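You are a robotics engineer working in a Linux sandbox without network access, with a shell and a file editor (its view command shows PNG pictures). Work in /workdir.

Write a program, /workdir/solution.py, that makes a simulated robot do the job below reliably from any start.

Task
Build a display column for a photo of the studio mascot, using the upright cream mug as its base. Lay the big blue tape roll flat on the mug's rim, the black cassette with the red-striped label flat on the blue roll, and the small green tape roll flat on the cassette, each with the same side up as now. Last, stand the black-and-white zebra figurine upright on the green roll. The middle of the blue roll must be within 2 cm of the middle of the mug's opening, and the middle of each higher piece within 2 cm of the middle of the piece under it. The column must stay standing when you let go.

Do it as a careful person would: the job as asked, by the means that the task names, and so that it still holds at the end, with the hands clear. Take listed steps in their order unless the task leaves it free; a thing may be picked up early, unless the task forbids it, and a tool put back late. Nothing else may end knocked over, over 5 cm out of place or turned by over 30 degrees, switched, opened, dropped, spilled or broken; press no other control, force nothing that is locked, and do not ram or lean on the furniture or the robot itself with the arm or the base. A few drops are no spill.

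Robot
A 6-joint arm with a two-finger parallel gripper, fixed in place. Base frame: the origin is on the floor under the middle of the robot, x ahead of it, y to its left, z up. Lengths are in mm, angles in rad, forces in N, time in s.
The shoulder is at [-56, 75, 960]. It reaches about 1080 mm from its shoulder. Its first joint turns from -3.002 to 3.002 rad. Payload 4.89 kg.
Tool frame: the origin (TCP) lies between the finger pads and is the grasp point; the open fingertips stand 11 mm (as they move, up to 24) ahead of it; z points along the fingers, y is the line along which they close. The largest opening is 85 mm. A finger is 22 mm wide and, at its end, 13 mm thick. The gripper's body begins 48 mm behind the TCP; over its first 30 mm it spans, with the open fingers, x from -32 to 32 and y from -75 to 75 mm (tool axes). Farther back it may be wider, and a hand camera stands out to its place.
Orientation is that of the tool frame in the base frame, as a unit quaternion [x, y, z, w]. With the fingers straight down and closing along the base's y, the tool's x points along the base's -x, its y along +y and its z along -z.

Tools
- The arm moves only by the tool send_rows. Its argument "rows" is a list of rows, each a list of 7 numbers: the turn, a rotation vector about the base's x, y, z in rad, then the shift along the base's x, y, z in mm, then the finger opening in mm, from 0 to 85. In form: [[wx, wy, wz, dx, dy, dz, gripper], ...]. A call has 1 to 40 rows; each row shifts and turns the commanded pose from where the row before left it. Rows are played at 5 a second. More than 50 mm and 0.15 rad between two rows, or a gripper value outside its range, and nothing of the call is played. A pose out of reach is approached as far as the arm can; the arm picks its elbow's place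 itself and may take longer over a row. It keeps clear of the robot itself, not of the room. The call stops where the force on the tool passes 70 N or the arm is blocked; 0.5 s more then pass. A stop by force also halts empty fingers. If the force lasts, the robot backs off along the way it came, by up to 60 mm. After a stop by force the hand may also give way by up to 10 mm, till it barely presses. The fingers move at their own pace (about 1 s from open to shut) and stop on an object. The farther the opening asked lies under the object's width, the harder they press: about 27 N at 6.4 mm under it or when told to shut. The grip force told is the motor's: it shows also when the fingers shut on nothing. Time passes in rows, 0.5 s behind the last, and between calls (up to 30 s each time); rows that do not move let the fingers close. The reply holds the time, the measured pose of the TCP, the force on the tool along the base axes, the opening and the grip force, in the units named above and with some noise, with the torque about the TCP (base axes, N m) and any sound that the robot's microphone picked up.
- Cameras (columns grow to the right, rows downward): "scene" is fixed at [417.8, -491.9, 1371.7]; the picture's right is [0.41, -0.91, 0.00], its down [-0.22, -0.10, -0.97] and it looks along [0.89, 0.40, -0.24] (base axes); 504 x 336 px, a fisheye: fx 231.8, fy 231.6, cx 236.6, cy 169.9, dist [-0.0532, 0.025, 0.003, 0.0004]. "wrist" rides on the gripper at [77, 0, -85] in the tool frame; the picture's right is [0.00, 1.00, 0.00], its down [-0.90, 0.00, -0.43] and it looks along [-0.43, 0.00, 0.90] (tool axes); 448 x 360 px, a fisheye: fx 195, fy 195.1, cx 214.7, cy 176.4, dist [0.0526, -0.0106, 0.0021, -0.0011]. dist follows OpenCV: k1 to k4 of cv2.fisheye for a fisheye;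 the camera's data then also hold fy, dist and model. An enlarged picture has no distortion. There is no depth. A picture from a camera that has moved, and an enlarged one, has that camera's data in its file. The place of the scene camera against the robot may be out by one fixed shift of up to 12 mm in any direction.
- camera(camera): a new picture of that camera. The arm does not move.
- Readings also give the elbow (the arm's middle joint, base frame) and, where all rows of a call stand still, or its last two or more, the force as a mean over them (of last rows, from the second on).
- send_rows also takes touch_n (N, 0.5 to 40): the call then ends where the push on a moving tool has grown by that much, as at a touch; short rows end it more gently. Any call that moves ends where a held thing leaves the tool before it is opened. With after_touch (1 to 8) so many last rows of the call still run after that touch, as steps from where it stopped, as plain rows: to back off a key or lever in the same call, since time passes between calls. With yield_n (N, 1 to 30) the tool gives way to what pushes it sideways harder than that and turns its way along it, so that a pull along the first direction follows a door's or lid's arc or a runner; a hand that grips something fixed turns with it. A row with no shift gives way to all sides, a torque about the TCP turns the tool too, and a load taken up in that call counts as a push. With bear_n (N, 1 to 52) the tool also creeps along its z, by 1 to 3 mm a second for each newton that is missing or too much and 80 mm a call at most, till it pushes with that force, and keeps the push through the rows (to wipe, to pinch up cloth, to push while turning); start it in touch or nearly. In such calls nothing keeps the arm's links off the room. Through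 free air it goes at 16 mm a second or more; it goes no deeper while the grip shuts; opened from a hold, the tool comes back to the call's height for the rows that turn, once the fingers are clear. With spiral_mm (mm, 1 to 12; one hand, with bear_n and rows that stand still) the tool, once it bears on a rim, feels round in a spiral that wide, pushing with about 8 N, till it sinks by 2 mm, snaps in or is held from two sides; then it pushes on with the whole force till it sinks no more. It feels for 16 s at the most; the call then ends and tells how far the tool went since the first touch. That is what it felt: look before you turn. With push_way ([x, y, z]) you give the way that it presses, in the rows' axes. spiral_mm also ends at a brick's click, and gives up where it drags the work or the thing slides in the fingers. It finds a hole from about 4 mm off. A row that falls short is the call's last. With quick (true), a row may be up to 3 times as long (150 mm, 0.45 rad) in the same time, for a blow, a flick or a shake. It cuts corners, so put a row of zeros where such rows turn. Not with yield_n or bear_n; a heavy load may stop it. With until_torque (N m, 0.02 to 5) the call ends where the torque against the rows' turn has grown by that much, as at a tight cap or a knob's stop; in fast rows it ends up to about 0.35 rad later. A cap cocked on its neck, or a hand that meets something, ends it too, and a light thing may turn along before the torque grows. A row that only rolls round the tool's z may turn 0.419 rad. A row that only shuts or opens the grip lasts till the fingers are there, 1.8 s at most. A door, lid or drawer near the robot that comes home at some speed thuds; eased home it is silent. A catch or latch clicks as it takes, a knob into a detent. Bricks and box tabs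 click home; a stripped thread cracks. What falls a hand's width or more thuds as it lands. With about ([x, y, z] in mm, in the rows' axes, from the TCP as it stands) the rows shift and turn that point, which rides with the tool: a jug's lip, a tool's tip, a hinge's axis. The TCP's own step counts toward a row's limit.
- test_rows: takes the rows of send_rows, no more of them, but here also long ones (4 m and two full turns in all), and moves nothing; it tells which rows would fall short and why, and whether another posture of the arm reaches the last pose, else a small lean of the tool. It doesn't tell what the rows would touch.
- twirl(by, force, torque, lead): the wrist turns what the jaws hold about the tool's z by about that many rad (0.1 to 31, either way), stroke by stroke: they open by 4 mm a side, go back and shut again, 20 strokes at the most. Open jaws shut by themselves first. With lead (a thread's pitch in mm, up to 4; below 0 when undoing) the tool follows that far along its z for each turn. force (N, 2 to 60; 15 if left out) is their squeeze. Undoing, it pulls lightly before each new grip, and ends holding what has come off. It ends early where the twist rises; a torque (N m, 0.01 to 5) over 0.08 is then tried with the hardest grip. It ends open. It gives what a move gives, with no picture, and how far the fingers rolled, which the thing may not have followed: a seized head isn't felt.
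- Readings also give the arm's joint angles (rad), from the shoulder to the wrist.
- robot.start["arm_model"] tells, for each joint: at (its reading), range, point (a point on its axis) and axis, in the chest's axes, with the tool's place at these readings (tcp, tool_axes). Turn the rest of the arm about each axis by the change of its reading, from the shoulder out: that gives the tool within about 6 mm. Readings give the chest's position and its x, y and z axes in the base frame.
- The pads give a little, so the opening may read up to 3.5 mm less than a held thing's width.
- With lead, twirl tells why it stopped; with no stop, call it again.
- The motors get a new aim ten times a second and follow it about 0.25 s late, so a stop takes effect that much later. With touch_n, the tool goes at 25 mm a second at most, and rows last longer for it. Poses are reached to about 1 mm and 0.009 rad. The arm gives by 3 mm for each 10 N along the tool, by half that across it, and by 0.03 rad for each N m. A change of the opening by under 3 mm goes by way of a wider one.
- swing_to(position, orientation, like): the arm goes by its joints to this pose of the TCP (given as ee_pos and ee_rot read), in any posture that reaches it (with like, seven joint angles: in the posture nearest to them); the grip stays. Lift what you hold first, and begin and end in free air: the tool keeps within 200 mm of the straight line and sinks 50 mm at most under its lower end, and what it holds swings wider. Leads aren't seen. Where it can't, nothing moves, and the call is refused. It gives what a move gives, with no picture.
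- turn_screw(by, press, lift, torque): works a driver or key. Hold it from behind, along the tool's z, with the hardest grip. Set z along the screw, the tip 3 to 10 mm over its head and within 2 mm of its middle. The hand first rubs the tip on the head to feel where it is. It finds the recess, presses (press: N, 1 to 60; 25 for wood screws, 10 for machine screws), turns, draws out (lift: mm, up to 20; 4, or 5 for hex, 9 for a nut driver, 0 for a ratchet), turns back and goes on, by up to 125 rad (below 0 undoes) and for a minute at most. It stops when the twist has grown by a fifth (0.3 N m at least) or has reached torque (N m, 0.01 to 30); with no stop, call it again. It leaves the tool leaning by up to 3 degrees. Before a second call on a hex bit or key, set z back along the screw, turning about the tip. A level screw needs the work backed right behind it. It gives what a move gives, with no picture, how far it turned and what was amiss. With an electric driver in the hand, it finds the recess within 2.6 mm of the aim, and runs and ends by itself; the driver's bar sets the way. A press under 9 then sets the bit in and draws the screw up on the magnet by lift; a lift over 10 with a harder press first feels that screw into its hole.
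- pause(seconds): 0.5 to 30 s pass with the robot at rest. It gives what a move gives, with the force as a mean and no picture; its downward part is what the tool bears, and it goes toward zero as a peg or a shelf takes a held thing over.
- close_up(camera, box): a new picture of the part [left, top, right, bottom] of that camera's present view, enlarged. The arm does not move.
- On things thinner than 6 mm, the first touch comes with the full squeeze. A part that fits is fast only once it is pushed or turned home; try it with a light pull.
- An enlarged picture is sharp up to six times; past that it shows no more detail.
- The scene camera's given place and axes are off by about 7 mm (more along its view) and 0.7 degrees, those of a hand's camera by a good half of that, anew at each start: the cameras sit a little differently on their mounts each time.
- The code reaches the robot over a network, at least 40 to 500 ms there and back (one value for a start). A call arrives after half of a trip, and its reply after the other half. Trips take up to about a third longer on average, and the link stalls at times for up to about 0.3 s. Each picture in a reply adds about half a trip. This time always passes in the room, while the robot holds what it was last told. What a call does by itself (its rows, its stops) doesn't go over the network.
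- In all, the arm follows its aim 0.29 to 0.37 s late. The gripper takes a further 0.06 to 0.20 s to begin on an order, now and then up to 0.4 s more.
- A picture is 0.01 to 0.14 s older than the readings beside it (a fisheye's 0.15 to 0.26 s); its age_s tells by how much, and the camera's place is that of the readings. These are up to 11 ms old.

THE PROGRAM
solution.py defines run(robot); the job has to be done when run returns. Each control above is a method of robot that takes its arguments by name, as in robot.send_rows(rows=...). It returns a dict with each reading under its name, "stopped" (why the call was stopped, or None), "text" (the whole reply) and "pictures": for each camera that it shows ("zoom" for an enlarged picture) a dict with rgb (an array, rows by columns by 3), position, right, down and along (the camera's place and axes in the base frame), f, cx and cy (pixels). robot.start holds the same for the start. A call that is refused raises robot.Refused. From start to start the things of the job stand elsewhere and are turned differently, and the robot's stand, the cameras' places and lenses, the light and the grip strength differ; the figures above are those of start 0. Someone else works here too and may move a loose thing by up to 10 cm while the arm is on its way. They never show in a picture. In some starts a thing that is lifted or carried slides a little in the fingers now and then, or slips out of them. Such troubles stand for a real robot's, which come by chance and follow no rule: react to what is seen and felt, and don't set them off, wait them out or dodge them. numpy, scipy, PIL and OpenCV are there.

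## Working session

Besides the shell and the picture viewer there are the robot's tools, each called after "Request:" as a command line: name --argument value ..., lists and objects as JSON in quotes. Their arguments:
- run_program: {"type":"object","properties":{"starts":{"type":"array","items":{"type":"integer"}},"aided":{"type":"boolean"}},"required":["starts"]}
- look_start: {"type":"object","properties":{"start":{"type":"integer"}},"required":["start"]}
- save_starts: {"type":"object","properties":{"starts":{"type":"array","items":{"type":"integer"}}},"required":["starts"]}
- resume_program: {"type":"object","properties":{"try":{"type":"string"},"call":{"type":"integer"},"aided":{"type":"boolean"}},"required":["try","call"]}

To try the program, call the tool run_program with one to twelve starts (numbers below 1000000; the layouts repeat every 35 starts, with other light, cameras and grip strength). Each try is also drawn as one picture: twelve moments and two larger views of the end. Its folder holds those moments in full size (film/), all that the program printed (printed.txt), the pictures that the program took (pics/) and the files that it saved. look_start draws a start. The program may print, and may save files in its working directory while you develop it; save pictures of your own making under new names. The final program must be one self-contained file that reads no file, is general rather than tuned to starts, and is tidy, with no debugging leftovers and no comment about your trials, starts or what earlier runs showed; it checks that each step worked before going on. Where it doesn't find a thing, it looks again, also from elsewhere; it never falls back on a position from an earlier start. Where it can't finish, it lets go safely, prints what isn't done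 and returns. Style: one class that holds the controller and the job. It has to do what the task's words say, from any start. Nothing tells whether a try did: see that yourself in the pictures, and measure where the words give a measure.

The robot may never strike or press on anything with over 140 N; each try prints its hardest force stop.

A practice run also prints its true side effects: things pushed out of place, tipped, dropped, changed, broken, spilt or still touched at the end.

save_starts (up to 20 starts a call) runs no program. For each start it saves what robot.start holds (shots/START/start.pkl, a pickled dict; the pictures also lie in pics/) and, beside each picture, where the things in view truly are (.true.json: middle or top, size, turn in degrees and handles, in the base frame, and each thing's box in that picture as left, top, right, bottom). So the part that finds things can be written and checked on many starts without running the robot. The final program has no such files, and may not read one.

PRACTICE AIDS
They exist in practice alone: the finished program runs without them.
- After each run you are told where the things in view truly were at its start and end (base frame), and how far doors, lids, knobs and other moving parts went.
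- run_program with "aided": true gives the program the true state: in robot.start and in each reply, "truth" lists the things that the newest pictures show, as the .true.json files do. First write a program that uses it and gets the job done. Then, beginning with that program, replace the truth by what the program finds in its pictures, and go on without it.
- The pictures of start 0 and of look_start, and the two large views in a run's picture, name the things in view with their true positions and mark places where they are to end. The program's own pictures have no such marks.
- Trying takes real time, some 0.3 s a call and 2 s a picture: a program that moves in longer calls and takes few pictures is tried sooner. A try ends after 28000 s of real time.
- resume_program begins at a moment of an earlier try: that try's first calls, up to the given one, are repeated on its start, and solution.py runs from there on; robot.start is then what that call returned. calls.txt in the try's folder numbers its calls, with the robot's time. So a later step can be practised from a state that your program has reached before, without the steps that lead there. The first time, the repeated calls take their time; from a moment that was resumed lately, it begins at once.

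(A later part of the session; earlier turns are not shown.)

```bash
cd /workdir; sed -n 145,196p src/10_geometry.py; cat src/40_marks.py src/50_finding.py
```

```text
    def prisms(self, solids, pose):
        return [(pose @ self.frame(middle), np.array(half, float), radius) for middle, half, radius in solids]

    def gap(self, points, radii, obstacles, enough):
        """For each set of balls, the smallest distance to an obstacle; no more than enough."""
        middle = (points.min(-2) + points.max(-2)) / 2
        bound = (np.linalg.norm(points - middle[:, None], axis=-1) + radii).max(-1)
        smallest = np.full(len(points), float(enough))

        def distance(at, pose, half, radius):
            local = np.abs((at - pose[:3, 3]) @ pose[:3, :3]) - half
            flat = np.hypot(np.maximum(local[..., 0], 0), np.maximum(local[..., 1], 0)) - radius
            flat += np.minimum(np.maximum(local[..., 0], local[..., 1]), 0)
            return (np.hypot(np.maximum(flat, 0), np.maximum(local[..., 2], 0))
                    + np.minimum(np.maximum(flat, local[..., 2]), 0))

        for obstacle in obstacles:
            near = distance(middle, *obstacle) - bound < smallest
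            if near.any():
                smallest[near] = np.minimum(smallest[near], (distance(points[near], *obstacle) - radii).min(-1))
        return smallest

    def landing(self, name, pose):
        """Where a thing that falls straight down from a pose comes to lie flat, with the same side up."""
        under = [other for other in self.column if ORDER.index(other) < ORDER.index(name)]
        solids = self.obstacles(ORDER)
        for other in under:
            solids += self.prisms(SOLIDS[other][:1], self.places[other])
        heights = np.arange(round(self.span(name, pose)[0]) + 8, DESK_TOP - 1, -1)
        drop = self.grid([pose[0, 3]], [pose[1, 3]], heights)
        height = drop[self.gap(drop[:, None], 0, solids, 1) < 0.5, 2].max(initial=DESK_TOP)
        level = self.frame([*pose[:2, 3], height], self.turn_of(pose))
        return level @ UPTURNED[0] if self.is_upturned(name, pose) else level

    def radius(self, name):
        return np.linalg.norm(self.outline(name)[:, :2], axis=1).max()

    def span(self, name, pose):
        """The heights of a thing's lowest and highest points."""
        heights = self.apply(pose, self.outline(name))[:, 2]
        return heights.min(), heights.max()

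    @staticmethod
    def is_askew(pose):
        return abs(pose[2, 2]) < 0.993

    @staticmethod
    def is_upturned(name, pose):
        return name == "cassette" and pose[2, 2] < -0.2

    def apart(self, name, first, second):
        """How far apart two poses of a thing are; a round thing's turn does not count."""

    # ---- What the things look like

    def make_marks(self):
        """Points on each thing's colour edges, in its own frame. A mark has six rows: its place, the way along
        the edge, the way out across it, the normals of two faces (it shows where just one of them does) and
        the weights of the colour that lies inside."""
        def ring(radius, count):
            angles = np.arange(count) * 2 * np.pi / count
            out = np.stack([np.cos(angles), np.sin(angles), 0 * angles], -1)
            return radius * out, out

        def path(corners, spacing):
            """Points along a line through corners; outside is on its right."""
            points, out = [], []
            for a, b in zip(np.insert(corners[:-1], 2, 0, axis=1), np.insert(corners[1:], 2, 0, axis=1)):
                length = np.linalg.norm(b - a)
                count = max(int(length / spacing), 1)
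                points += [a + (b - a) * (k + 0.5) / count for k in range(count)]
                out += [np.cross(b - a, UP) / length] * count
            return np.array(points), np.array(out)

        def marks(*rows):
            return np.stack(np.broadcast_arrays(*rows), 1)

        def flat(shape, height, colour):
            points, out = shape
            return marks(points + height * UP, np.cross(UP, out), out, UP, 0 * UP, colour)

        def brim(shape, height, face, colour):
            points, out = shape
            return marks(points + height * UP, np.cross(UP, out), (out + face) / 2 ** 0.5, face, out, colour)

        def walled(shape, height, colour):
            return [brim(shape, height, UP, colour), brim(shape, 0, -UP, colour)]

        def oblong(half, low, high, spacing):
            return path([(-half, low), (half, low), (half, high), (-half, high), (-half, low)], spacing)

        def stripes(sections, table, axes):
            along, middle, radius = np.transpose(sections)
            for (width, corners), side in itertools.product(table, (1, -1)):
                angle, at = (np.interp(np.linspace(0, len(corners) - 1, 200), range(len(corners)), values)
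                             for values in np.transpose(corners))
                normal = np.stack([np.cos(np.radians(angle)), side * np.sin(np.radians(angle)), 0 * at], -1)
                points = np.interp(at, along, radius)[:, None] * normal + np.stack(
                    [np.interp(at, along, middle), 0 * at, at], -1)
                way = np.gradient(points, axis=0)
                steps = np.linalg.norm(way, axis=1)
                some = np.searchsorted(steps.cumsum(), np.arange(2, steps.sum(), 6))
                points, way, normal = (rows[some][:, axes] for rows in (points, way / steps[:, None], normal + 0.2 * UP))
                for out in (np.cross(way, normal), np.cross(normal, way)):
                    yield marks(points + width / 2 * out, way, 0.6 * out, normal, 0 * UP, -BRIGHT)

        mouth, shell = ring(35.5, 20), oblong(49.8, -31.8, 31.6, 7.8)
        keyboard = path([(80, -629), (67, -1050), (179, -1054), (192, -627), (80, -629)], 40)
        found = {
            "desk": [flat(path([(170, 0), (0, 0), (0, -320)], 14), DESK_TOP, 2 * BRIGHT), flat(keyboard, 812, PALE),
                     flat(path([(200, -462), (197, -615)], 20), DESK_TOP, -BRIGHT),
                     flat(path([(214, -630), (208, -970)], 60), DESK_TOP, -BRIGHT)],
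            "mug": [*walled(ring(39.4, 56), 94, PALE), brim((mouth[0], -mouth[1]), 94.5, UP, 2 * BRIGHT)],
            "blue roll": [*walled(ring(56, 48), 25, BLUE), flat(ring(41, 40), 25, -BLUE)],
            "cassette": [brim(shell, 8.7, UP, 0.35 * PALE - BRIGHT), brim(shell, 0, -UP, 0.65 * PALE - 0.75 * BRIGHT),
                         flat(oblong(45.2, 15.2, 29.7, 6), 8.7, BRIGHT),
                         flat(oblong(45.2, -14.7, -2.5, 4), 8.7, RED + BRIGHT)],
            "green roll": [*walled(ring(31, 40), 19, GREEN), flat(ring(20.2, 24), 19, -GREEN)],
            "zebra": [*stripes(NECK, NECK_STRIPES, [0, 1, 2]), *stripes(HEAD, HEAD_STRIPES, [2, 1, 0])],
        }
        return {name: np.concatenate(parts) for name, parts in found.items()}

    # ---- Finding things

    def showing(self, marks, picture, poses):
        """Which of a thing's marks face the camera, for each of its poses."""
        eyes = np.einsum("...i,...ij", self.eye(picture)[:3, 3] - poses[..., :3, 3], poses[..., :3, :3])
        first, second = (eyes @ marks[:, k].T - np.sum(marks[:, k] * marks[:, 0], -1) for k in (3, 4))
        grazing = 0.25 * np.linalg.norm(eyes - marks[:, 0].mean(0), axis=-1, keepdims=True) * ~marks[:, 4].any(-1)
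        return (first > grazing) != (second > 0)

    def hidden(self, eye, points, without, by_held=True):
        """Which points lie behind the furniture, another thing or what the hand holds."""
        obstacles = self.obstacles(without) if self.desk is not None else []
        if by_held and self.held and self.held[0] not in without:
            obstacles += self.prisms(SOLIDS[self.held[0]], self.tool() @ self.held[1])
        rays = points[:, None] + np.linspace(0.17, 1, 40)[:, None] ** 2 * (eye - points)[:, None]
        return self.gap(rays, 0, obstacles, 1) < 0

    def score(self, marks, picture, poses, span):
        """For each pose, how well the colours span mm to either side of the marks agree with them; 1 at best."""
        marks = marks[self.showing(marks, picture, poses[::len(poses) // 200 + 1]).any(0)]
        points = np.concatenate([marks[:, 0] - span * marks[:, 2], marks[:, 0] + span * marks[:, 2]])
        points = np.float32(np.insert(points, 3, 1, axis=1))
        to_camera = np.linalg.inv(self.eye(picture))
        distance = np.median(np.linalg.norm(self.apply(to_camera, self.apply(poses[len(poses) // 2], marks[:, 0])), axis=1))
        blur = np.clip(0.4 * span * picture["f"] / distance, 0.3, 8)
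        image = np.dstack([np.log(cv2.GaussianBlur(picture["colour"], (0, 0), blur)), picture["clear"]])
        scores = []
        for some in np.array_split(poses, len(poses) // 1500 + 1):
            seen = (np.float32(to_camera @ some)[:, :3].reshape(-1, 4) @ points.T).reshape(len(some), 3, -1)
            inside, outside = np.split(self.sample(image, self.lens(picture, seen.swapaxes(1, 2))), 2, axis=1)
            showing = self.showing(marks, picture, some)
            clear = showing & (inside[..., 3] + outside[..., 3] > 1.99)
            contrast = np.clip(np.einsum("nmk,mk->nm", (inside - outside)[..., :3], np.float32(marks[:, 5])), -0.7, 0.7)
            scores.append(np.sum(contrast * clear, 1) / (0.35 * (showing.sum(1) + clear.sum(1)) + 1))
        return np.concatenate(scores)

    def trace(self, name, picture, pose, reach):
        """Looks for each mark's edge within reach mm of where the pose puts it. Returns the marks that have one,
        the rays to their edges in the camera's frame, the size of a pixel there, and how many marks are in view."""
        eye = self.eye(picture)
        marks = self.marks[name][self.showing(self.marks[name], picture, pose)]
        under = self.column[:self.column.index(name)] if name in self.column else ()
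        marks = marks[~self.hidden(eye[:3, 3], self.apply(pose, marks[:, 0]), (name, "desk", *under))]
        if name == "zebra":
            rays = marks[:, :1] + np.linspace(0, 0.5, 30)[:, None] * (np.linalg.solve(pose, eye)[:3, 3] - marks[:, :1])
            depth = np.linalg.norm(rays[:, :, None] - ZEBRA_BALLS[:, :3], axis=-1) / ZEBRA_BALLS[:, 3]
            marks = marks[np.all(depth > 0.85, axis=(1, 2))]
        if not len(marks):
            return marks, np.zeros((0, 3)), np.zeros(0), 0
        to_camera = np.linalg.inv(eye) @ pose
        points = self.apply(to_camera, marks[:, 0])
        along, out = marks[:, 1] @ to_camera[:3, :3].T, marks[:, 2] @ to_camera[:3, :3].T
        across = np.cross(points, along)
        across *= (np.sign(np.sum(across * out, 1)) / np.linalg.norm(across, axis=1))[:, None]
        pixel = np.linalg.norm(points, axis=1) / picture["f"]
        step = max(0.5 * np.median(pixel), 0.2)
        count = int(reach / step) + 2
        offsets = np.arange(-count - 5, count + 6) * step
        spots = (points[:, None, None] + offsets[:, None, None] * across[:, None, None]
                 + np.linspace(-5, 5, 5)[:, None] * step * along[:, None, None])
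        pixels = self.lens(picture, spots)
        clear = self.sample(picture["clear"], pixels).min(2)[:, 5:-5] > 0.99
        colour = self.sample(picture["colour"], pixels).mean(2)
        change = gaussian_filter1d(colour, 2, axis=1, order=1) / (gaussian_filter1d(colour, 5, axis=1) + 1)
        slope = -6 * np.einsum("nmk,nk->nm", change, marks[:, 5])[:, 5:-5]
        peaks = (slope[:, 1:-1] > np.maximum(slope[:, :-2], slope[:, 2:])) & clear[:, 1:-1]
        worth = np.minimum(slope[:, 1:-1], 0.8) * peaks * (1 - 0.5 * (offsets[6:-6] / offsets[6]) ** 2)
        best = worth.argmax(1)
        before, peak, after = (slope[np.arange(len(marks)), best + k] for k in range(3))
        offset = offsets[6 + best] + 0.5 * step * (after - before) / np.maximum(2 * peak - before - after, 1e-6)
        found = worth.max(1) > 0.13
        return marks[found], (points + offset[:, None] * across)[found], pixel[found], np.sum(clear[:, count] | found)

    def fit(self, name, pictures, pose, freedom, reach=5, calibrate=False):
        """Moves a pose, by about freedom at most, until the marks lie on their edges. Returns it, the share of
        the marks in view that do, and their number. With calibrate, the camera's seat is fitted too."""
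        pictures = [self.masked(name, picture) for picture in pictures]
        spread = np.concatenate([freedom, MOUNT_SPREAD * calibrate])
        free = spread > 0
        values = np.concatenate([np.zeros(6), self.mount_error])
        pivot = self.tool() if self.held and self.held[0] == name else self.frame(pose[:3, 3])

        def moved():
            return pivot @ self.nudge(values[:6]) @ np.linalg.solve(pivot, pose)

        def misses(scaled):
            values[free] = scaled * spread[free]
            result = []
            for picture, (marks, rays, pixel, _) in zip(pictures, traces):
                to_camera = np.linalg.inv(self.eye(picture, values[6:])) @ moved()
                normals = np.cross(rays, marks[:, 1] @ to_camera[:3, :3].T)
                miss = np.sum(self.apply(to_camera, marks[:, 0]) * normals, 1) / np.linalg.norm(normals, axis=1)
                result.append(miss / np.maximum(pixel, 0.9))
            return np.concatenate(result)

        def residuals(scaled, tolerance):
            miss = misses(scaled)
            return np.concatenate([miss / (1 + (miss / tolerance) ** 2) ** 0.375, 0.7 * scaled])

        for share in (1, 0.6, 0.35):
            traces = [self.trace(name, picture, moved(), reach * share) for picture in pictures]
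            scaled = least_squares(residuals, values[free] / spread[free], args=(2 * share,), max_nfev=30).x
            agree = int(np.sum(np.abs(misses(scaled)) < 1))
            self.mount_error = values[6:].copy()
        return moved(), agree / max(sum(trace[3] for trace in traces), 1), agree

    def search(self, name, picture, poses, span, freedom, tries=3):
        """Fits a thing from the best few of the poses. Returns the best fit."""
        marks, masked = self.marks[name], self.masked(name, picture)
        if len(poses) > 6000:
            poses = poses[self.score(marks[::len(marks) // 28], masked, poses, span).argsort()[-6000:]]
        scores, ends = self.score(marks, masked, poses, span), marks[::len(marks) // 6, 0]
        fits = []
        for _ in range(tries):
            pose = poses[scores.argmax()]
            fits.append(self.fit(name, [picture], pose, freedom, reach=1.5 * span))
            scores[np.linalg.norm(self.apply(poses, ends) - self.apply(pose, ends), axis=-1).max(1) < 3 * span] = -1
        return max(fits, key=self.merit)

    @staticmethod
    def merit(fit):
        _, share, count = fit
        return share * count ** 0.5

    def sight_askew(self, name, pictures, spot):
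        """Looks in pictures from several sides for a piece that leans in any way over a spot on the desk or the column.
        It starts from random poses and breeds the best of them."""
        count, outline, middle = 50000, self.outline(name)[::3], HEIGHT[name] / 2 * UP
        heading, turn, lean = self.random.uniform(0, 1, (3, count))
        sides = [np.eye(4), UPTURNED[0]] if name == "cassette" else [np.eye(4)]
        poses = self.hand_pose(spot, 7 * heading, np.pi - 1.6 * lean ** 1.5)
        poses = poses @ self.frame(0 * UP, 7 * turn) @ self.random.choice(sides, count)
        poses = self.shifted(poses, self.random.normal(0, 12, (count, 3)) - poses[:, :3, :3] @ middle)
        for span in (6, 5, 4, 3, 2):
            if spot[2] < DESK_TOP + 20:
                poses = self.shifted(poses, (DESK_TOP - self.apply(poses, outline)[..., 2].min(1))[:, None] * UP)
            marks = self.marks[name][::3 if len(poses) == count else 1]
            astray = np.linalg.norm((self.apply(poses, [middle])[:, 0] - spot)[:, :2], axis=1) / 60
            scores = np.mean([self.score(marks, picture, poses, span) for picture in pictures], 0) - astray ** 2
            best = poses[scores.argsort()[-200:]]
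            poses = best.repeat(20, 0) @ self.nudge(self.random.normal(0, span * LOOSE / [14, 14, 14, 7, 7, 7], (4000, 6)))
        return max((self.fit(name, pictures, pose, LOOSE) for pose in best[-3:]), key=self.merit)

    def sight_desk(self, picture, roll):
        """Looks for the desk about the place where the blue roll lies on it."""
        spots = self.grid(np.arange(-400, -20, 14), np.arange(40, 640, 14), [0])
        turns = self.frame(roll * [1, 1, 0], np.radians(np.arange(0, 360, 2.5)))
        poses = (turns[:, None] @ self.frame(spots)).reshape(-1, 4, 4)
        ahead = np.sum((poses[:, :3, 3] - self.base) * poses[:, :3, 0], 1)
        return self.search("desk", picture, poses[(ahead > 150) & (ahead < 800)], 12, [30, 30, 0, 0, 0, 0.1])

    def sight_roll(self, picture):
        """Looks for the blue roll at the desk's height, anywhere within reach."""
        spots = self.grid(*[np.arange(-1100, 1100, 5)] * 2, [DESK_TOP]) + self.base * [1, 1, 0]
        blue = np.log(picture["colour"]) @ BLUE
        blue = cv2.dilate(np.float32(blue > np.median(blue) + 0.3) * picture["clear"], np.ones((5, 5)))
        band = np.array([[48, 0, 25], [0, 48, 25], [-48, 0, 25], [0, -48, 25]])
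        spots = spots[self.sample(blue, self.project(picture, spots.reshape(440, -1, 1, 3) + band)).sum(-1).ravel() > 1.5]
        return self.search("blue roll", picture, self.frame(spots), 4, ON_TABLE) if len(spots) else (None, 0, 0)
```

```bash
cd /workdir; cat src/55_looking.py
```

```text
    # ---- Looking

    def glare(self, target, eyes):
        """How strongly the lamp shines back from a level face at the target into each eye, from 0 to 1."""
        mirrored = (target - self.apply(self.desk, LAMP)) * [1, 1, -1]
        rays = eyes - target
        angle = np.arccos(rays @ mirrored / np.linalg.norm(rays, axis=-1) / np.linalg.norm(mirrored))
        return np.clip(1.5 - angle / 0.35, 0, 1)

    def view(self, name, points, distances, earlier, slants=(0, 0.2, 0.4)):
        """Takes the camera to where it sees the points well, and otherwise than from the earlier tool poses.
        A slant is the angle between the fingers and the line of sight. What the hand holds stays level."""
        target, tall = points.mean(0), name == "zebra" or np.ptp(points[:, 2]) > 50
        if self.held:
            headings, slants, distances = self.grid(np.arange(24) * np.pi / 12, [-0.1], np.add(distances, 40)).T
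            poses = self.frame(0 * UP, headings) @ np.linalg.inv(self.held[1])
        else:
            tilts = (0, 0.3, 0.6, 0.95) if tall else (0, 0.3, 0.6)
            headings, tilts, slants, distances = self.grid(np.arange(18) * np.pi / 9, tilts, slants, distances).T
            poses = self.hand_pose(0 * UP, headings, tilts)
        rays = np.cos(slants)[:, None] * poses[:, :3, 2] - np.sin(slants)[:, None] * poses[:, :3, 0]
        eyes = target - distances[:, None] * rays
        poses[:, :3, 3] = eyes - poses[:, :3, :3] @ self.mount[:3, 3]
        steep = 0.9 if tall else 0.1
        costs = np.abs(np.arccos(np.clip(-rays[:, 2], -1, 1)) - steep) + 1.5 * self.glare(target, eyes) + distances / 400
        for pose in earlier:
            costs += 1.5 * np.maximum(poses[:, :3, 1] @ pose[:3, 1], 0) ** 2
        numbers, costs = self.rank(poses[:, None], costs, least=14)
        some = points[::len(points) // 12 + 1]
        costs = costs[:60] + [3 * self.hidden(eye, some, (name, "desk"), False).mean() for eye in eyes[numbers[:60]]]
        arrived = self.go_to_any(poses[numbers[costs.argsort()]]) is not None
        earlier.append(self.tool())
        return arrived

    def around(self, pose, reach, step, turns):
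        """A pose shifted over a level square grid and turned about the vertical."""
        steps = np.arange(-(reach // step), reach // step + 1) * step
        x, y, turn = self.grid(steps, steps, turns).T
        return self.frame(pose[:3, 3] + np.stack([x, y, 0 * x], -1), turn) @ self.shifted(pose, -pose[:3, 3])

    def turns(self, name, reach=np.pi):
        """The turns at which to look for a thing, up to reach either way."""
        step = TURN_STEP.get(name, 9)
        return np.arange(-(reach // step), reach // step + 1) * step

    def is_good(self, name, fit):
        pose, share, count = fit
        least_share, least_count = GOOD_FIT[name]
        plain = name == "cassette" and pose[2, 2] < 0.5
        return share > least_share - 0.12 * self.is_askew(pose) and count > least_count / (1 + plain)

    def sight(self, name, picture, poses, span, freedom, tries=3):
        """Searches for a thing at the poses, and returns a good fit if there is one. The cassette is taken
        to show its plain side only if its label is not seen."""
        sides = [np.eye(4), *UPTURNED] if name == "cassette" else [np.eye(4)]
        line_of_sight = (poses.mean(0) - self.eye(picture))[:3, 3]
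        for side in sorted(sides, key=lambda side: line_of_sight @ (poses[0] @ side)[:3, 2] > 0):
            fit = self.search(name, picture, poses @ side, span, freedom, tries)
            if self.is_good(name, fit):
                return fit
        return None

    def observe(self, name, reach=14, freedom=ON_TABLE):
        """Measures a thing from where the hand is, if it lies within reach of where it is thought to be.
        Returns the picture in which it was found."""
        pose = self.places[name]
        picture = self.look_closely(self.apply(pose, self.outline(name, reach)))
        fit = self.sight(name, picture, self.around(pose, reach, 2, self.turns(name, 0.3)), 2, freedom)
        if fit is None:
            return None
        self.places[name] = fit[0]
        return picture

    def spots(self, area):
        """A close grid of points on an area of the furniture, but for where other furniture stands."""
        xs, ys, height = area
        spots = self.apply(self.desk, self.grid(np.arange(*xs, 4), np.arange(*ys, 4), [height]))
        return spots[self.gap((spots + 25 * UP)[:, None], 0, self.obstacles(ORDER), 20) > 15]

    def scan(self, names, spots):
        """Looks for things at all the spots from where the hand is, a patch at a time.
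        Returns the names and the good fits, best first."""
        found, local = [], self.apply(np.linalg.inv(self.desk), spots)
        patches = np.unique((local - local.min(0) + 1) // 240, axis=0, return_inverse=True)[1].ravel()
        for patch in range(patches.max() + 1):
            some = local[patches == patch]
            corners = self.apply(self.desk, self.grid(*zip(some.min(0) - [45, 45, 0], some.max(0) + [45, 45, 90])))
            picture = self.look_closely(corners)
            for name in names:
                poses = self.desk @ self.frame(some[:, None], self.turns(name)).reshape(-1, 4, 4)
                found.append((name, self.sight(name, picture, poses, 3, ON_TABLE, tries=2)))
        return sorted([item for item in found if item[1]], key=lambda item: -self.merit(item[1]))

    def look_about(self, name):
        """Looks, from where the hand is, for a thing that rests a little way from where it was. Returns its pose."""
        areas = [self.spots(area) for area in (FREE_DESK, BOX_TOP, SHELF_TOP)]
        if name != "mug":
            areas.append(self.around(self.seat(name, 0), 40, 4, [0])[:, :3, 3])
        areas = [spots[np.linalg.norm((spots - self.places[name][:3, 3])[:, :2], axis=1) < 119] for spots in areas]
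        fits = [fit for spots in areas if len(spots) for _, fit in self.scan([name], spots)]
        return max(fits, key=self.merit)[0] if fits else None

    def survey(self, names, areas):
        """Yields the names and fits of the things seen to rest on the areas, from one side after another."""
        earlier = []
        for area in areas * 3:
            spots = self.spots(area)
            if self.view(names[0], spots[::97], (380, 460, 650), earlier, (0.2, 0.35)):
                yield from self.scan(names, spots)

    def covered(self, spots):
        """For each spot on the desk: 1 if something paler than the wood is seen on it, -1 if not, 0 if it is hidden."""
        picture = self.look()
        image = np.dstack([np.log(picture["colour"]) @ np.float32(PALE), picture["clear"] * (picture["rgb"].max(2) < 240)])
        pale, clear = self.sample(image, self.project(picture, spots[:, None] + 5 * UP))[:, 0].T
        seen = (clear > 0.99) & ~self.hidden(self.eye(picture)[:3, 3], spots + 5 * UP, ["desk"])
        return seen * np.sign(pale - np.median(pale[seen] if seen.any() else 0) - 0.55)

    def examine(self, name, spot):
        """Looks from three sides for a piece that lies in any way about a spot. Returns the best fit."""
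        pictures, earlier = [], []
        for _ in range(3):
            self.view(name, spot + self.grid((-30, 0, 30), (-30, 0, 30), [15]), (220, 270, 340), earlier)
            pictures.append(self.look_closely(spot + self.grid((-75, 75), (-75, 75), (0, 50))))
        return self.sight_askew(name, pictures, spot)

    def rummage(self, name):
        """Goes to whatever else lies on the desk, and yields the fits of a piece that has fallen there askew."""
        spots, earlier, votes = self.spots(FREE_DESK), [], []
        for _ in range(4):
            self.view(name, spots[::97], (380, 460), earlier, (0.2, 0.35))
            votes.append(self.covered(spots))
        spots = spots[(np.min(votes, 0) == 0) & (np.max(votes, 0) == 1) | (np.sum(votes, 0) > 1)]
        for _ in range(3):
            distances = np.linalg.norm(spots[:, None] - spots[::7], axis=-1)
            if np.sum(distances < 50, 0).max(initial=0) < 20:
                return
            distances = distances[:, np.sum(distances < 50, 0).argmax()]
            yield self.examine(name, spots[distances < 50].mean(0))
            spots = spots[distances > 80]

    def locate(self, name, views=3):
        """Goes where a thing is well seen and measures it; looks farther afield if it has been moved."""
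        earlier = []
        for _ in range(views):
            self.view(name, self.apply(self.places[name], self.outline(name, levels=(1,))), (170, 210, 260, 340), earlier)
            if self.observe(name):
                return True
            pose = self.look_about(name)
            if pose is not None:
                self.places[name] = pose
                return self.locate(name, views - 1)
        return False

    def guesses(self, name):
        """Yields places where a thing may be, the likeliest first. Each is made when the one before was wrong."""
        place = self.places.get(name)
        if place is not None:
            yield place
            if name != "mug" and np.linalg.norm((place - self.seat(name, 0))[:2, 3]) < 200:
                fit = self.examine(name, self.seat(name, 0)[:3, 3])
                if self.is_good(name, fit):
                    yield fit[0]
        areas = [BOX_TOP, BOX_TOP, SHELF_TOP, FREE_DESK] if name == "zebra" else [FREE_DESK]
        yield from (fit[0] for _, fit in self.survey([name], areas))
        if name != "mug":
            yield from (fit[0] for fit in self.rummage(name) if self.is_good(name, fit))

    def find(self, name):
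        """Measures a thing where it was last seen, or else searches for it."""
        for self.places[name] in self.guesses(name):
            if self.locate(name):
                return
            del self.places[name]
        raise RuntimeError(f"the {name} was not found")

    def find_things(self):
        """Notes where the things on the desk are, so that the hand keeps clear of them."""
        missing = ORDER[:4]
        for name, (pose, share, _) in self.survey(missing, [FREE_DESK]):
            others = [self.places[other] for other in ORDER[:4] if other not in missing]
            taken = any(np.linalg.norm((pose - other)[:3, 3]) < 45 for other in others)
            if name in missing and (share > 0.8 or not taken):
                self.places[name] = pose
                missing.remove(name)
            if not missing:
                return
        if ORDER[0] in missing or ORDER[1] in missing:
            raise RuntimeError(f"the {missing[0]} was not found")

    def find_desk(self):
        """Draws the hand back and looks round for the blue roll, then for the desk under it."""
        picture = self.prepare(self.robot.start["pictures"]["wrist"])
        towards = self.tool()[:3, 3] - self.base
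        for aside in (0, 0, 0.5, -0.5, 1, -1, 1.6, -1.6, 0):
            roll, share, count = self.sight_roll(picture)
            if share > 0.45 and count > 25:
                towards, aside = roll[:3, 3] - self.base, aside / 4
            heading = np.clip(np.arctan2(towards[1], towards[0]) + aside, -1.8, 1.8)
            goal = self.inverse(self.lookout(heading))[0]
            self.send(self.forward(self.joint_line(self.joints(), goal, 36))[0], settle=3)
            picture = self.look()
            roll, share, count = self.sight_roll(picture)
            if share > 0.45 and count > 25:
                desk, share, count = self.sight_desk(picture, roll[:3, 3])
                if share > 0.6 and count > 34:
                    self.desk = desk
                    return picture
        raise RuntimeError("the desk with the blue roll was not found")

    def calibrate(self):
        """Finds the camera's true seat from views of the blue roll, near and far and from several sides."""
        name, pictures, earlier = "blue roll", [], []
        views = [((330, 380), (0, 0.1)), ((150, 180), (0.4, 0.5)), ((300, 350), (0.4, 0.5)), ((170, 210), (0, 0.1))]
        for distances, slants in views * 3:
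            before = self.places[name]
            self.view(name, self.apply(before, self.outline(name, levels=(1,))), distances, earlier[-3:], slants)
            earlier.append(self.tool())
            picture = self.observe(name, 26, LOOSE)
            if picture:
                pictures.append(picture)
                self.places[name] = self.frame([*self.places[name][:2, 3], DESK_TOP])
            else:
                self.find_things()
            if len(pictures) >= 4:
                self.mount_error = np.zeros(6)
                self.places[name] = self.fit(name, pictures[-4:], self.places[name], ON_TABLE, 14, calibrate=True)[0]
                pose, share, _ = self.fit(name, pictures[-4:], self.places[name], ON_TABLE, calibrate=True)
                if share > 0.8:
                    self.places[name] = pose
                    return
                self.mount_error = np.zeros(6)
        raise RuntimeError("the hand camera's seat could not be measured")
```

```bash
cd /workdir; cat src/60_handling.py
```

```text
    # ---- Picking up and putting down

    def grasps(self, name):
        """Groups of ways to hold a piece: the width between the pads, tool poses in the piece's frame, their costs."""
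        def pinch(width, point, heading, tilt, depth):
            poses = self.hand_pose(point, heading, tilt)
            return self.shifted(poses, (depth - self.tip_length(width))[:, None] * poses[:, :3, 2])

        if name == "zebra":
            heading, tilt, depth = self.grid((0, np.pi), np.arange(0, 0.7, 0.15), [11]).T
            yield 34, pinch(34, [0, 0, 50], heading, tilt, depth), tilt + heading / 3
            heading, tilt, depth = self.grid(np.radians(np.arange(-125, 126, 5)), (1.13, 1.25), (12, 9, 6, 4)).T
            neck = np.outer(1.5 + depth * np.cos(tilt) + 11 * np.sin(tilt), UP)
            under_nose = np.maximum(np.abs(heading) - 1.2, 0) * (1 + 2 * np.cos(tilt))
            yield 44, pinch(44, neck, heading, tilt, depth), np.abs(np.abs(heading) - 1.2) + under_nose + 20 / depth
            return
        all_round = np.arange(36) * np.pi / 18
        width, lowest, choices = {
            "blue roll": (19, 4, (all_round, (0, 0.12), [0], (-47.3, 47.3))),
            "cassette": (64, 1.8, ((0, np.pi), np.arange(-0.3, 0.91, 0.1), (-24, -12, 0, 12, 24), [0])),
            "green roll": (62, 1.8, (all_round, np.arange(0, 0.91, 0.1), [0], [0])),
        }[name]
        heading, tilt, ahead, aside = self.grid(*choices).T
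        tips = np.stack([ahead + 10 * np.sin(tilt), aside, lowest + 11 * np.abs(np.sin(tilt))], -1)
        tips = self.apply(self.frame(0 * UP, heading), tips[:, None])[:, 0]
        poses = pinch(width, tips, heading, tilt, 0 * tilt)
        if self.is_upturned(name, self.places[name]):
            yield width, UPTURNED[0] @ poses, np.abs(tilt - 0.7) + 2.5 * ((tilt < 0.55) | (ahead > -20))
        else:
            yield width, poses, 1.2 * np.abs(tilt) + np.abs(ahead) / 15

    def backed(self, poses, *lengths):
        """For each tool pose, those that lie the lengths back along the fingers."""
        return poses[..., None, :, :] @ self.frame(-np.outer(lengths, UP))

    def withdrawn(self, poses, *lengths):
        """Like backed, but a flat hand draws back almost level, so that it does not lift what overhangs the fingers."""
        back = -poses[..., None, :3, 2].copy()
        back[..., 2] *= np.where(back[..., 2] < 0.55, 0.25, 1)
        return self.shifted(self.backed(poses, *np.zeros(len(lengths))), np.reshape(lengths, (-1, 1)) * back)

    def above(self, name, poses):
        """Where a piece waits before it is lowered: higher up, and a little farther from the shelf."""
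        return self.shifted(poses, self.desk[:3, :3] @ [-12, 0, HOVER[name]])

    def beneath(self, height):
        """The furniture and the things that reach no higher than a height."""
        tops = {name: box[-1] for name, box in FURNITURE.items()}
        tops.update({name: self.span(name, pose)[1] for name, pose in self.places.items()})
        return [name for name, top in tops.items() if top < height + 3]

    def plan_grasp(self, name):
        """The grasps that are open as things stand, best first: cost, grasp, width and the opening to come with."""
        place, plans = self.places[name], []
        under = [] if self.is_askew(place) else self.beneath(self.span(name, place)[0])
        for (width, grasps, costs), spare in itertools.product(self.grasps(name), (24, 12)):
            ways = np.concatenate([self.backed(place @ grasps, 65), self.withdrawn(place @ grasps, 46, 23, 0)], 1)
            ways = np.concatenate([ways, self.shifted(ways[:, ::3], 12 * UP)], 1)
            costs = costs + self.glare(place[:3, 3], (ways[:, 0] @ self.mount)[:, :3, 3]) + 30 / spare
            opening = min(width + spare, 85)
            numbers, costs = self.rank(ways, costs, opening, (name, *under))
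            plans += [(cost, grasps[number], width, opening) for number, cost in zip(numbers, costs)]
        plans.sort(key=lambda plan: plan[0])
        if plans and not self.is_upturned(name, place):
            plans = sorted(self.with_putting(name, plans[:200]), key=lambda plan: plan[0])
        return plans

    def with_putting(self, name, plans):
        """Adds to the plans' costs how tight it will be to set the piece on the column with their grasps."""
        seats = self.seat(name, np.arange(12) * np.pi / 6)
        tools = (seats @ np.array([plan[1] for plan in plans])[:, None]).reshape(-1, 4, 4)
        numbers, costs = self.rank_puts(name, tools, plans[0][2], seats[0, 2, 3])
        tightness = np.full(len(plans), 6.0)
        np.minimum.at(tightness, numbers // len(seats), costs - costs.min(initial=6))
        return [(cost + more, *rest) for (cost, *rest), more in zip(plans, tightness)]

    def clearings(self, name):
        """Shifts that take a piece along the desk to where there is room to grip it, best first."""
        rim = self.apply(self.places[name], self.outline(name, levels=(0,)))
        middle, others = rim.mean(0), self.obstacles((name, "desk"))
        spots = self.apply(self.desk, self.grid(np.arange(70, 280, 20), np.arange(-600, -60, 20), [middle[2]]))
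        paths = np.concatenate([rim + share * (spots - middle)[:, None] for share in np.linspace(0, 1, 20)], 1)
        free = self.gap(paths, 0, others, 9) > self.gap(rim[None], 0, others, 5)[0] - 1
        room = self.gap(spots[:, None] + np.outer((0, 80, 160), UP), 0, others, self.radius(name) + 60)
        costs = 0.12 * np.linalg.norm(spots - middle, axis=1) - room
        return (spots - middle)[free][costs[free].argsort()]

    def hooks(self, name):
        """Tool poses at which the shut fingertips hook into a roll or bear on the cassette's face, and their costs."""
        place, parts = self.places[name], self.hand_parts(0)
        if name == "cassette":
            spots, depth, tilts = self.grid((-32, 0, 32), (-12, 12), [4.4]), 0, np.arange(0, 61, 5)
        else:
            spots, depth, tilts = np.array([[0, 0, HEIGHT[name] / 2]]), 5, np.arange(4, 69, 4)
        spots = self.apply(place, spots) + (HEIGHT[name] / 2 / max(abs(place[2, 2]), 0.5) - depth) * UP
        heading, tilt, spin = self.grid(np.arange(24) * np.pi / 12, np.radians(tilts), np.arange(16) * np.pi / 8).T
        hooks = self.hand_pose(0 * UP, heading, tilt) @ self.frame(0 * UP, spin)
        tips = self.apply(hooks, [[0, 0, self.tip_length(0) - 4]])[:, 0]
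        tips[:, 2] = self.apply(hooks, np.concatenate(parts[:4]))[..., 2].min(1)
        hooks = self.shifted(hooks, self.random.choice(spots, len(hooks)) - tips)
        beside = self.gap(self.apply(hooks, np.concatenate(parts[4:10])[::3]), 0, self.prisms(SOLIDS[name], place), 5)
        costs = 0.5 * tilt + 0.2 * (5 - beside) + self.random.uniform(0, 0.2, len(hooks))
        return hooks[beside > -1], costs[beside > -1]

    def plan_pull(self, name):
        """Ways to draw a piece out, best first, and the wrist's posture for them."""
        hooks, costs = self.hooks(name)
        back = -hooks[:, :3, 2]
        back[back[:, 2] < 0.9] *= [1.2, 1.2, 0.15]
        entries = np.stack([self.shifted(hooks, far * back + 8 * UP) for far in (60, 30, 3)] + [hooks], 1)

        @functools.cache
        def enterable(least, posture):
            return self.rank(entries, costs, 0, (name, "desk"), least, posture)[0][:400]

        for shift, (least, posture) in itertools.product(self.clearings(name)[:32:4], ((10, 1), (4, -1), (4, 1))):
            numbers = enterable(least, posture)
            steps = [self.shifted(hooks[numbers], step) for step in (shift / 3, shift * 2 / 3, shift, shift + 15 * UP)]
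            ways = np.concatenate([entries[numbers], np.stack(steps, 1)], 1)
            best = self.rank(ways, costs[numbers], 0, (name, "desk"), least, posture)[0]
            if len(best):
                return ways[best], posture
        return entries[:0], 1

    def pull_out(self, name):
        """Draws a piece out of a place where it cannot be gripped well. Returns whether there was a way to."""
        before = self.places[name]
        ways, posture = self.plan_pull(name)
        self.set_grip(0)
        number = self.go_to_any(ways[:, 0], posture)
        if number is None:
            return False
        if not self.observe(name) or self.apart(name, before, self.places[name]) > 8:
            raise InterruptedError(f"the {name} was not where it had been seen")
        entry, *inward, hook, _, _, end, _ = self.shifted(ways[number], (self.places[name] - before)[:3, 3])
        if any(self.slide(pose, step=4, touch_n=4) for pose in inward):
            self.send([*self.line(self.tool(), inward[0], 4), *self.line(inward[0], entry, 4)])
            raise InterruptedError(f"the hand met something on its way to the {name}")
        if name == "cassette":
            self.slide(self.shifted(hook, -4 * UP), step=0.6, touch_n=2.5)
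            self.slide(self.shifted(self.tool(), (end - hook)[:3, 3]), step=4, bear_n=4, push_way=[0, 0, -1])
        else:
            self.slide(hook, step=1.5, touch_n=2.5)
            self.slide(self.shifted(self.tool(), (end - hook)[:3, 3]), step=4, touch_n=8)
        self.places[name] = self.landing(name, self.shifted(self.places[name], (self.tool() - hook)[:3, 3] * [1, 1, 0]))
        self.slide(self.shifted(self.tool(), 12 * UP), step=4, touch_n=8)
        return True

    def approach(self, name):
        """Brings the open fingers up to a piece. Returns the grasp and the width for which they stand ready."""
        for attempt in range(5):
            self.mind_mug()
            before, plans = self.places[name], self.plan_grasp(name)
            awkward = not plans or attempt == 0 and (self.is_askew(before) or name != "cassette" and plans[0][0] > 4)
            low = name != "zebra" and abs(before[2, 2]) > 0.6 and self.span(name, before)[0] < DESK_TOP + 8
            if awkward and low and self.pull_out(name):
                self.find(name)
                continue
            number = self.go_to_any([self.backed(before @ plan[1], 65)[0] for plan in plans[:8]])
            if number is None:
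                distance = np.linalg.norm(before[:3, 3] - self.base)
                if distance > REACH:
                    raise RuntimeError(f"the {name} is out of the arm's reach, {distance:.0f} mm from the shoulder")
                raise InterruptedError(f"there is no room to get at the {name}")
            _, grasp, width, opening = plans[number]
            self.set_grip(opening)
            if not self.observe(name):
                self.find(name)
            elif self.apart(name, before, self.places[name]) < 7:
                return grasp, width
        raise InterruptedError(f"the {name} could not be measured from close by")

    def pick(self, name):
        """Grips a piece and lifts it clear."""
        grasp, width = self.approach(name)
        self.mind_mug()
        before, entry = self.places[name], self.tool()
        near, ready = self.withdrawn(before @ grasp, 46, 4)
        stopped = self.slide(near, step=8) or self.slide(ready, step=4, touch_n=5)
        if stopped or not self.observe(name) or self.apart(name, before, self.places[name]) > 7 or not self.take(
                name, grasp, width):
            self.send([*self.line(self.tool(), near, 6), *self.line(near, entry, 6)])
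            raise InterruptedError(f"the {name} was not between the fingers")

    def take(self, name, grasp, width):
        """Shuts the fingers on a piece that is between them and lifts it. Returns whether they have met it."""
        opening = self.grip
        self.slide(self.places[name] @ grasp, step=3, exact=True)
        self.set_grip(width + 7)
        self.set_grip(0)
        self.width = self.reading["opening"]
        if abs(self.width - width) > 7:
            self.set_grip(opening)
            return False
        self.held = name, np.linalg.inv(self.tool()) @ self.places.pop(name)
        self.lift_clear()
        self.check_hold()
        return True

    def check_hold(self):
        """Measures how the piece sits in the fingers now. Returns whether it was seen there."""
        name, offset = self.held
        pose = self.tool() @ offset
        picture = self.look_closely(self.apply(pose, self.outline(name, 12)))
        fit = self.fit(name, [picture], pose, IN_HAND, 3)
        for doubtful, spread in ((0.76 if name == "zebra" else 0.88, SMALL_SLIDE), (0.72, LARGE_SLIDE)):
            if fit[1] < doubtful:
                slides = self.nudge(self.random.normal(0, spread, (int(4000 * spread[0]), 6)))
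                slides = slides[slides[:, :3, 3] @ self.tool()[2, :3] < 0.6 * spread[0]]
                other = self.search(name, picture, self.tool() @ slides @ offset, 2, IN_HAND, tries=6)
                if self.merit(other) > 1.17 * self.merit(fit):
                    fit = self.fit(name, [picture], other[0], IN_HAND, 3)
        pose, share, count = fit
        if share < 0.62 or count < 18:
            return False
        self.held = name, np.linalg.inv(self.tool()) @ pose
        return True

    def rank_puts(self, name, tools, width, height):
        """Ranks tool poses at which to set a piece down at a height: come from above, let go, draw back."""
        ways = np.concatenate([self.above(name, tools)[:, None], self.withdrawn(tools, 0, 30, 60)], 1)
        return self.rank(ways, np.zeros(len(ways)), min(width + 14, 85), (name, *self.beneath(height)))

    def plan_put(self, seats):
        """The numbers of the seats on which the held piece can be set down, best first."""
        name, offset = self.held
        return self.rank_puts(name, seats @ np.linalg.inv(offset), self.width, self.span(name, seats[0])[0])[0]

    def hover(self, seats):
        """Takes the held piece to just above the best of the seats. Returns that seat, if there is room at any."""
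        seats = seats[self.plan_put(seats)]
        poses = self.above(self.held[0], seats) @ np.linalg.inv(self.held[1])
        rise = (poses[:1] - self.tool())[:, 2, 3] + 12
        raised = self.frame(np.outer(rise[rise > 30], UP)) @ self.tool()
        self.go_to_any(raised[self.rank(raised[:, None], 0 * rise, least=20)[0]])
        number = self.go_to_any(poses)
        return None if number is None else seats[number]

    def lower(self, seat, leeway):
        """Sets the held piece on a seat by touch and opens the fingers. If it does not rest there within leeway mm,
        lifts it again. Returns whether it has let go."""
        name = self.held[0]
        if not len(self.plan_put(seat[None])):
            return False
        pose = seat @ np.linalg.inv(self.held[1])
        self.slide(self.above(name, pose), step=8)
        touched = (self.slide(self.shifted(pose, 4 * UP), step=4, exact=True, touch_n=3)
                   or self.slide(self.shifted(self.tool(), -(7.5 + leeway) * UP), step=0.6, touch_n=2.5, settle=0))
        self.check_hold()
        rest = self.tool() @ self.held[1]
        miss, lean = (rest - seat)[:3, 3], rest[:2, :3] @ seat[2, :3]
        misses = np.hypot(*miss[:2]), 0.7 * abs(miss[2]), 44 * np.hypot(*lean)
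        if not touched or max(misses) > leeway:
            self.slide(self.shifted(self.tool(), HOVER[name] * UP), step=5)
            return False
        self.held, self.places[name] = None, seat
        self.set_grip(min(self.width + 5, 85))
        self.set_grip(min(self.width + 14, 85))
        return True

    def draw_back(self):
        self.send(self.line(self.tool(), self.withdrawn(self.tool(), 60)[0], 6))

    def seat(self, name, turn):
        """Where a piece belongs on the column, at a turn. The zebra's head is ahead of its foot."""
        under = ORDER[ORDER.index(name) - 1]
        top = self.places[under][:3, 3] + HEIGHT[under] * UP
        return self.frame(top, turn) @ self.frame([-5 * (name == "zebra"), 0, 0])

    def put(self):
        """Sets the held piece on top of the column."""
        name = self.held[0]
        for attempt in range(4):
            if attempt and not self.check_column():
                raise InterruptedError("the column has lost a piece")
            seat = self.hover(self.seat(name, np.arange(36) * np.pi / 18)) if self.check_hold() else None
            if seat is None:
                break
            if (self.column_stayed() or attempt % 2) and self.check_hold() and self.lower(seat, 0.65 * TOLERANCE[name]):
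                return self.draw_back()
        self.set_aside()
        raise InterruptedError(f"held like that, the {name} could not be set on the {self.column[-1]}")

    def free_seats(self, name, room):
        """Level poses on the desk, with so much room around the piece, at up to thirty spots near the hand."""
        radius = self.radius(name)
        spots = self.apply(self.desk, self.grid(np.arange(radius + 14, 230, 20), np.arange(-600, -64, 20), [DESK_TOP]))
        spots = spots[self.gap((spots + 20 * UP)[:, None], 0, self.obstacles(["desk"]), 200) > radius + room]
        far = np.linalg.norm(spots - self.tool()[:3, 3], axis=1) + self.random.uniform(0, 200, len(spots))
        return self.frame(spots[far.argsort()[:30], None], np.arange(12) * np.pi / 6).reshape(-1, 4, 4)

    def set_aside(self):
        """Sets the held piece on a free part of the desk: flat if it can, and else just as it hangs."""
        name = self.held[0]
        for room, leeway in ((55, 10), (35, 10), (15, 10), (15, 45), (5, 45)):
            hanging = self.tool() @ self.held[1]
            if leeway > 10:
                lie = self.shifted(hanging, -hanging[:3, 3] * [1, 1, 0] - self.span(name, hanging)[0] * UP)
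            else:
                lie = UPTURNED[0] if self.is_upturned(name, hanging) else np.eye(4)
            seats = self.free_seats(name, room) @ lie
            seat = self.hover(seats) if len(seats) else None
            if seat is not None:
                self.check_hold()
                if self.lower(seat, leeway):
                    return self.draw_back()
        raise RuntimeError(f"the {name} could not be set down on the desk")

    def turn_over(self):
        """Stands the upturned cassette on its end, swings the fingers over to its top side and takes it again."""
        name, offset = self.held
        below = np.linalg.inv(offset)
        over = np.diag([1, 1, -1, 1]) @ self.shifted(below, -8.7 * UP) @ np.diag([-1, 1, 1, 1])
        end = np.sign(below[0, 2])
        swing = np.array([below, *self.line(below, over, 110)])
        for room in (60, 30, 5) if abs(below[0, 2]) > 0.25 and end * below[0, 3] < -12 else ():
            seats = self.free_seats(name, room) @ self.nudge(np.array([0, 0, 50, 0, end * np.pi / 2, 0]))
            ways = seats[:, None] @ swing
            ways = np.concatenate([self.above(name, ways[:, :1]), ways, self.backed(ways[:, -1], 45)], 1)
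            numbers = self.rank(ways, np.zeros(len(ways)), 78, (name, "desk"), 8)[0]
            number = self.go_to_any(ways[numbers, 0])
            if number is not None and self.check_hold() and self.lower(seats[numbers[number]], 6):
                self.send(self.line(self.tool(), self.places[name] @ over, 12))
                if self.observe(name) and self.take(name, over, self.width):
                    return
                self.draw_back()
                raise InterruptedError(f"the {name} did not stay on its end")
        self.set_aside()
        raise InterruptedError(f"held like that, the {name} could not be turned over")
```

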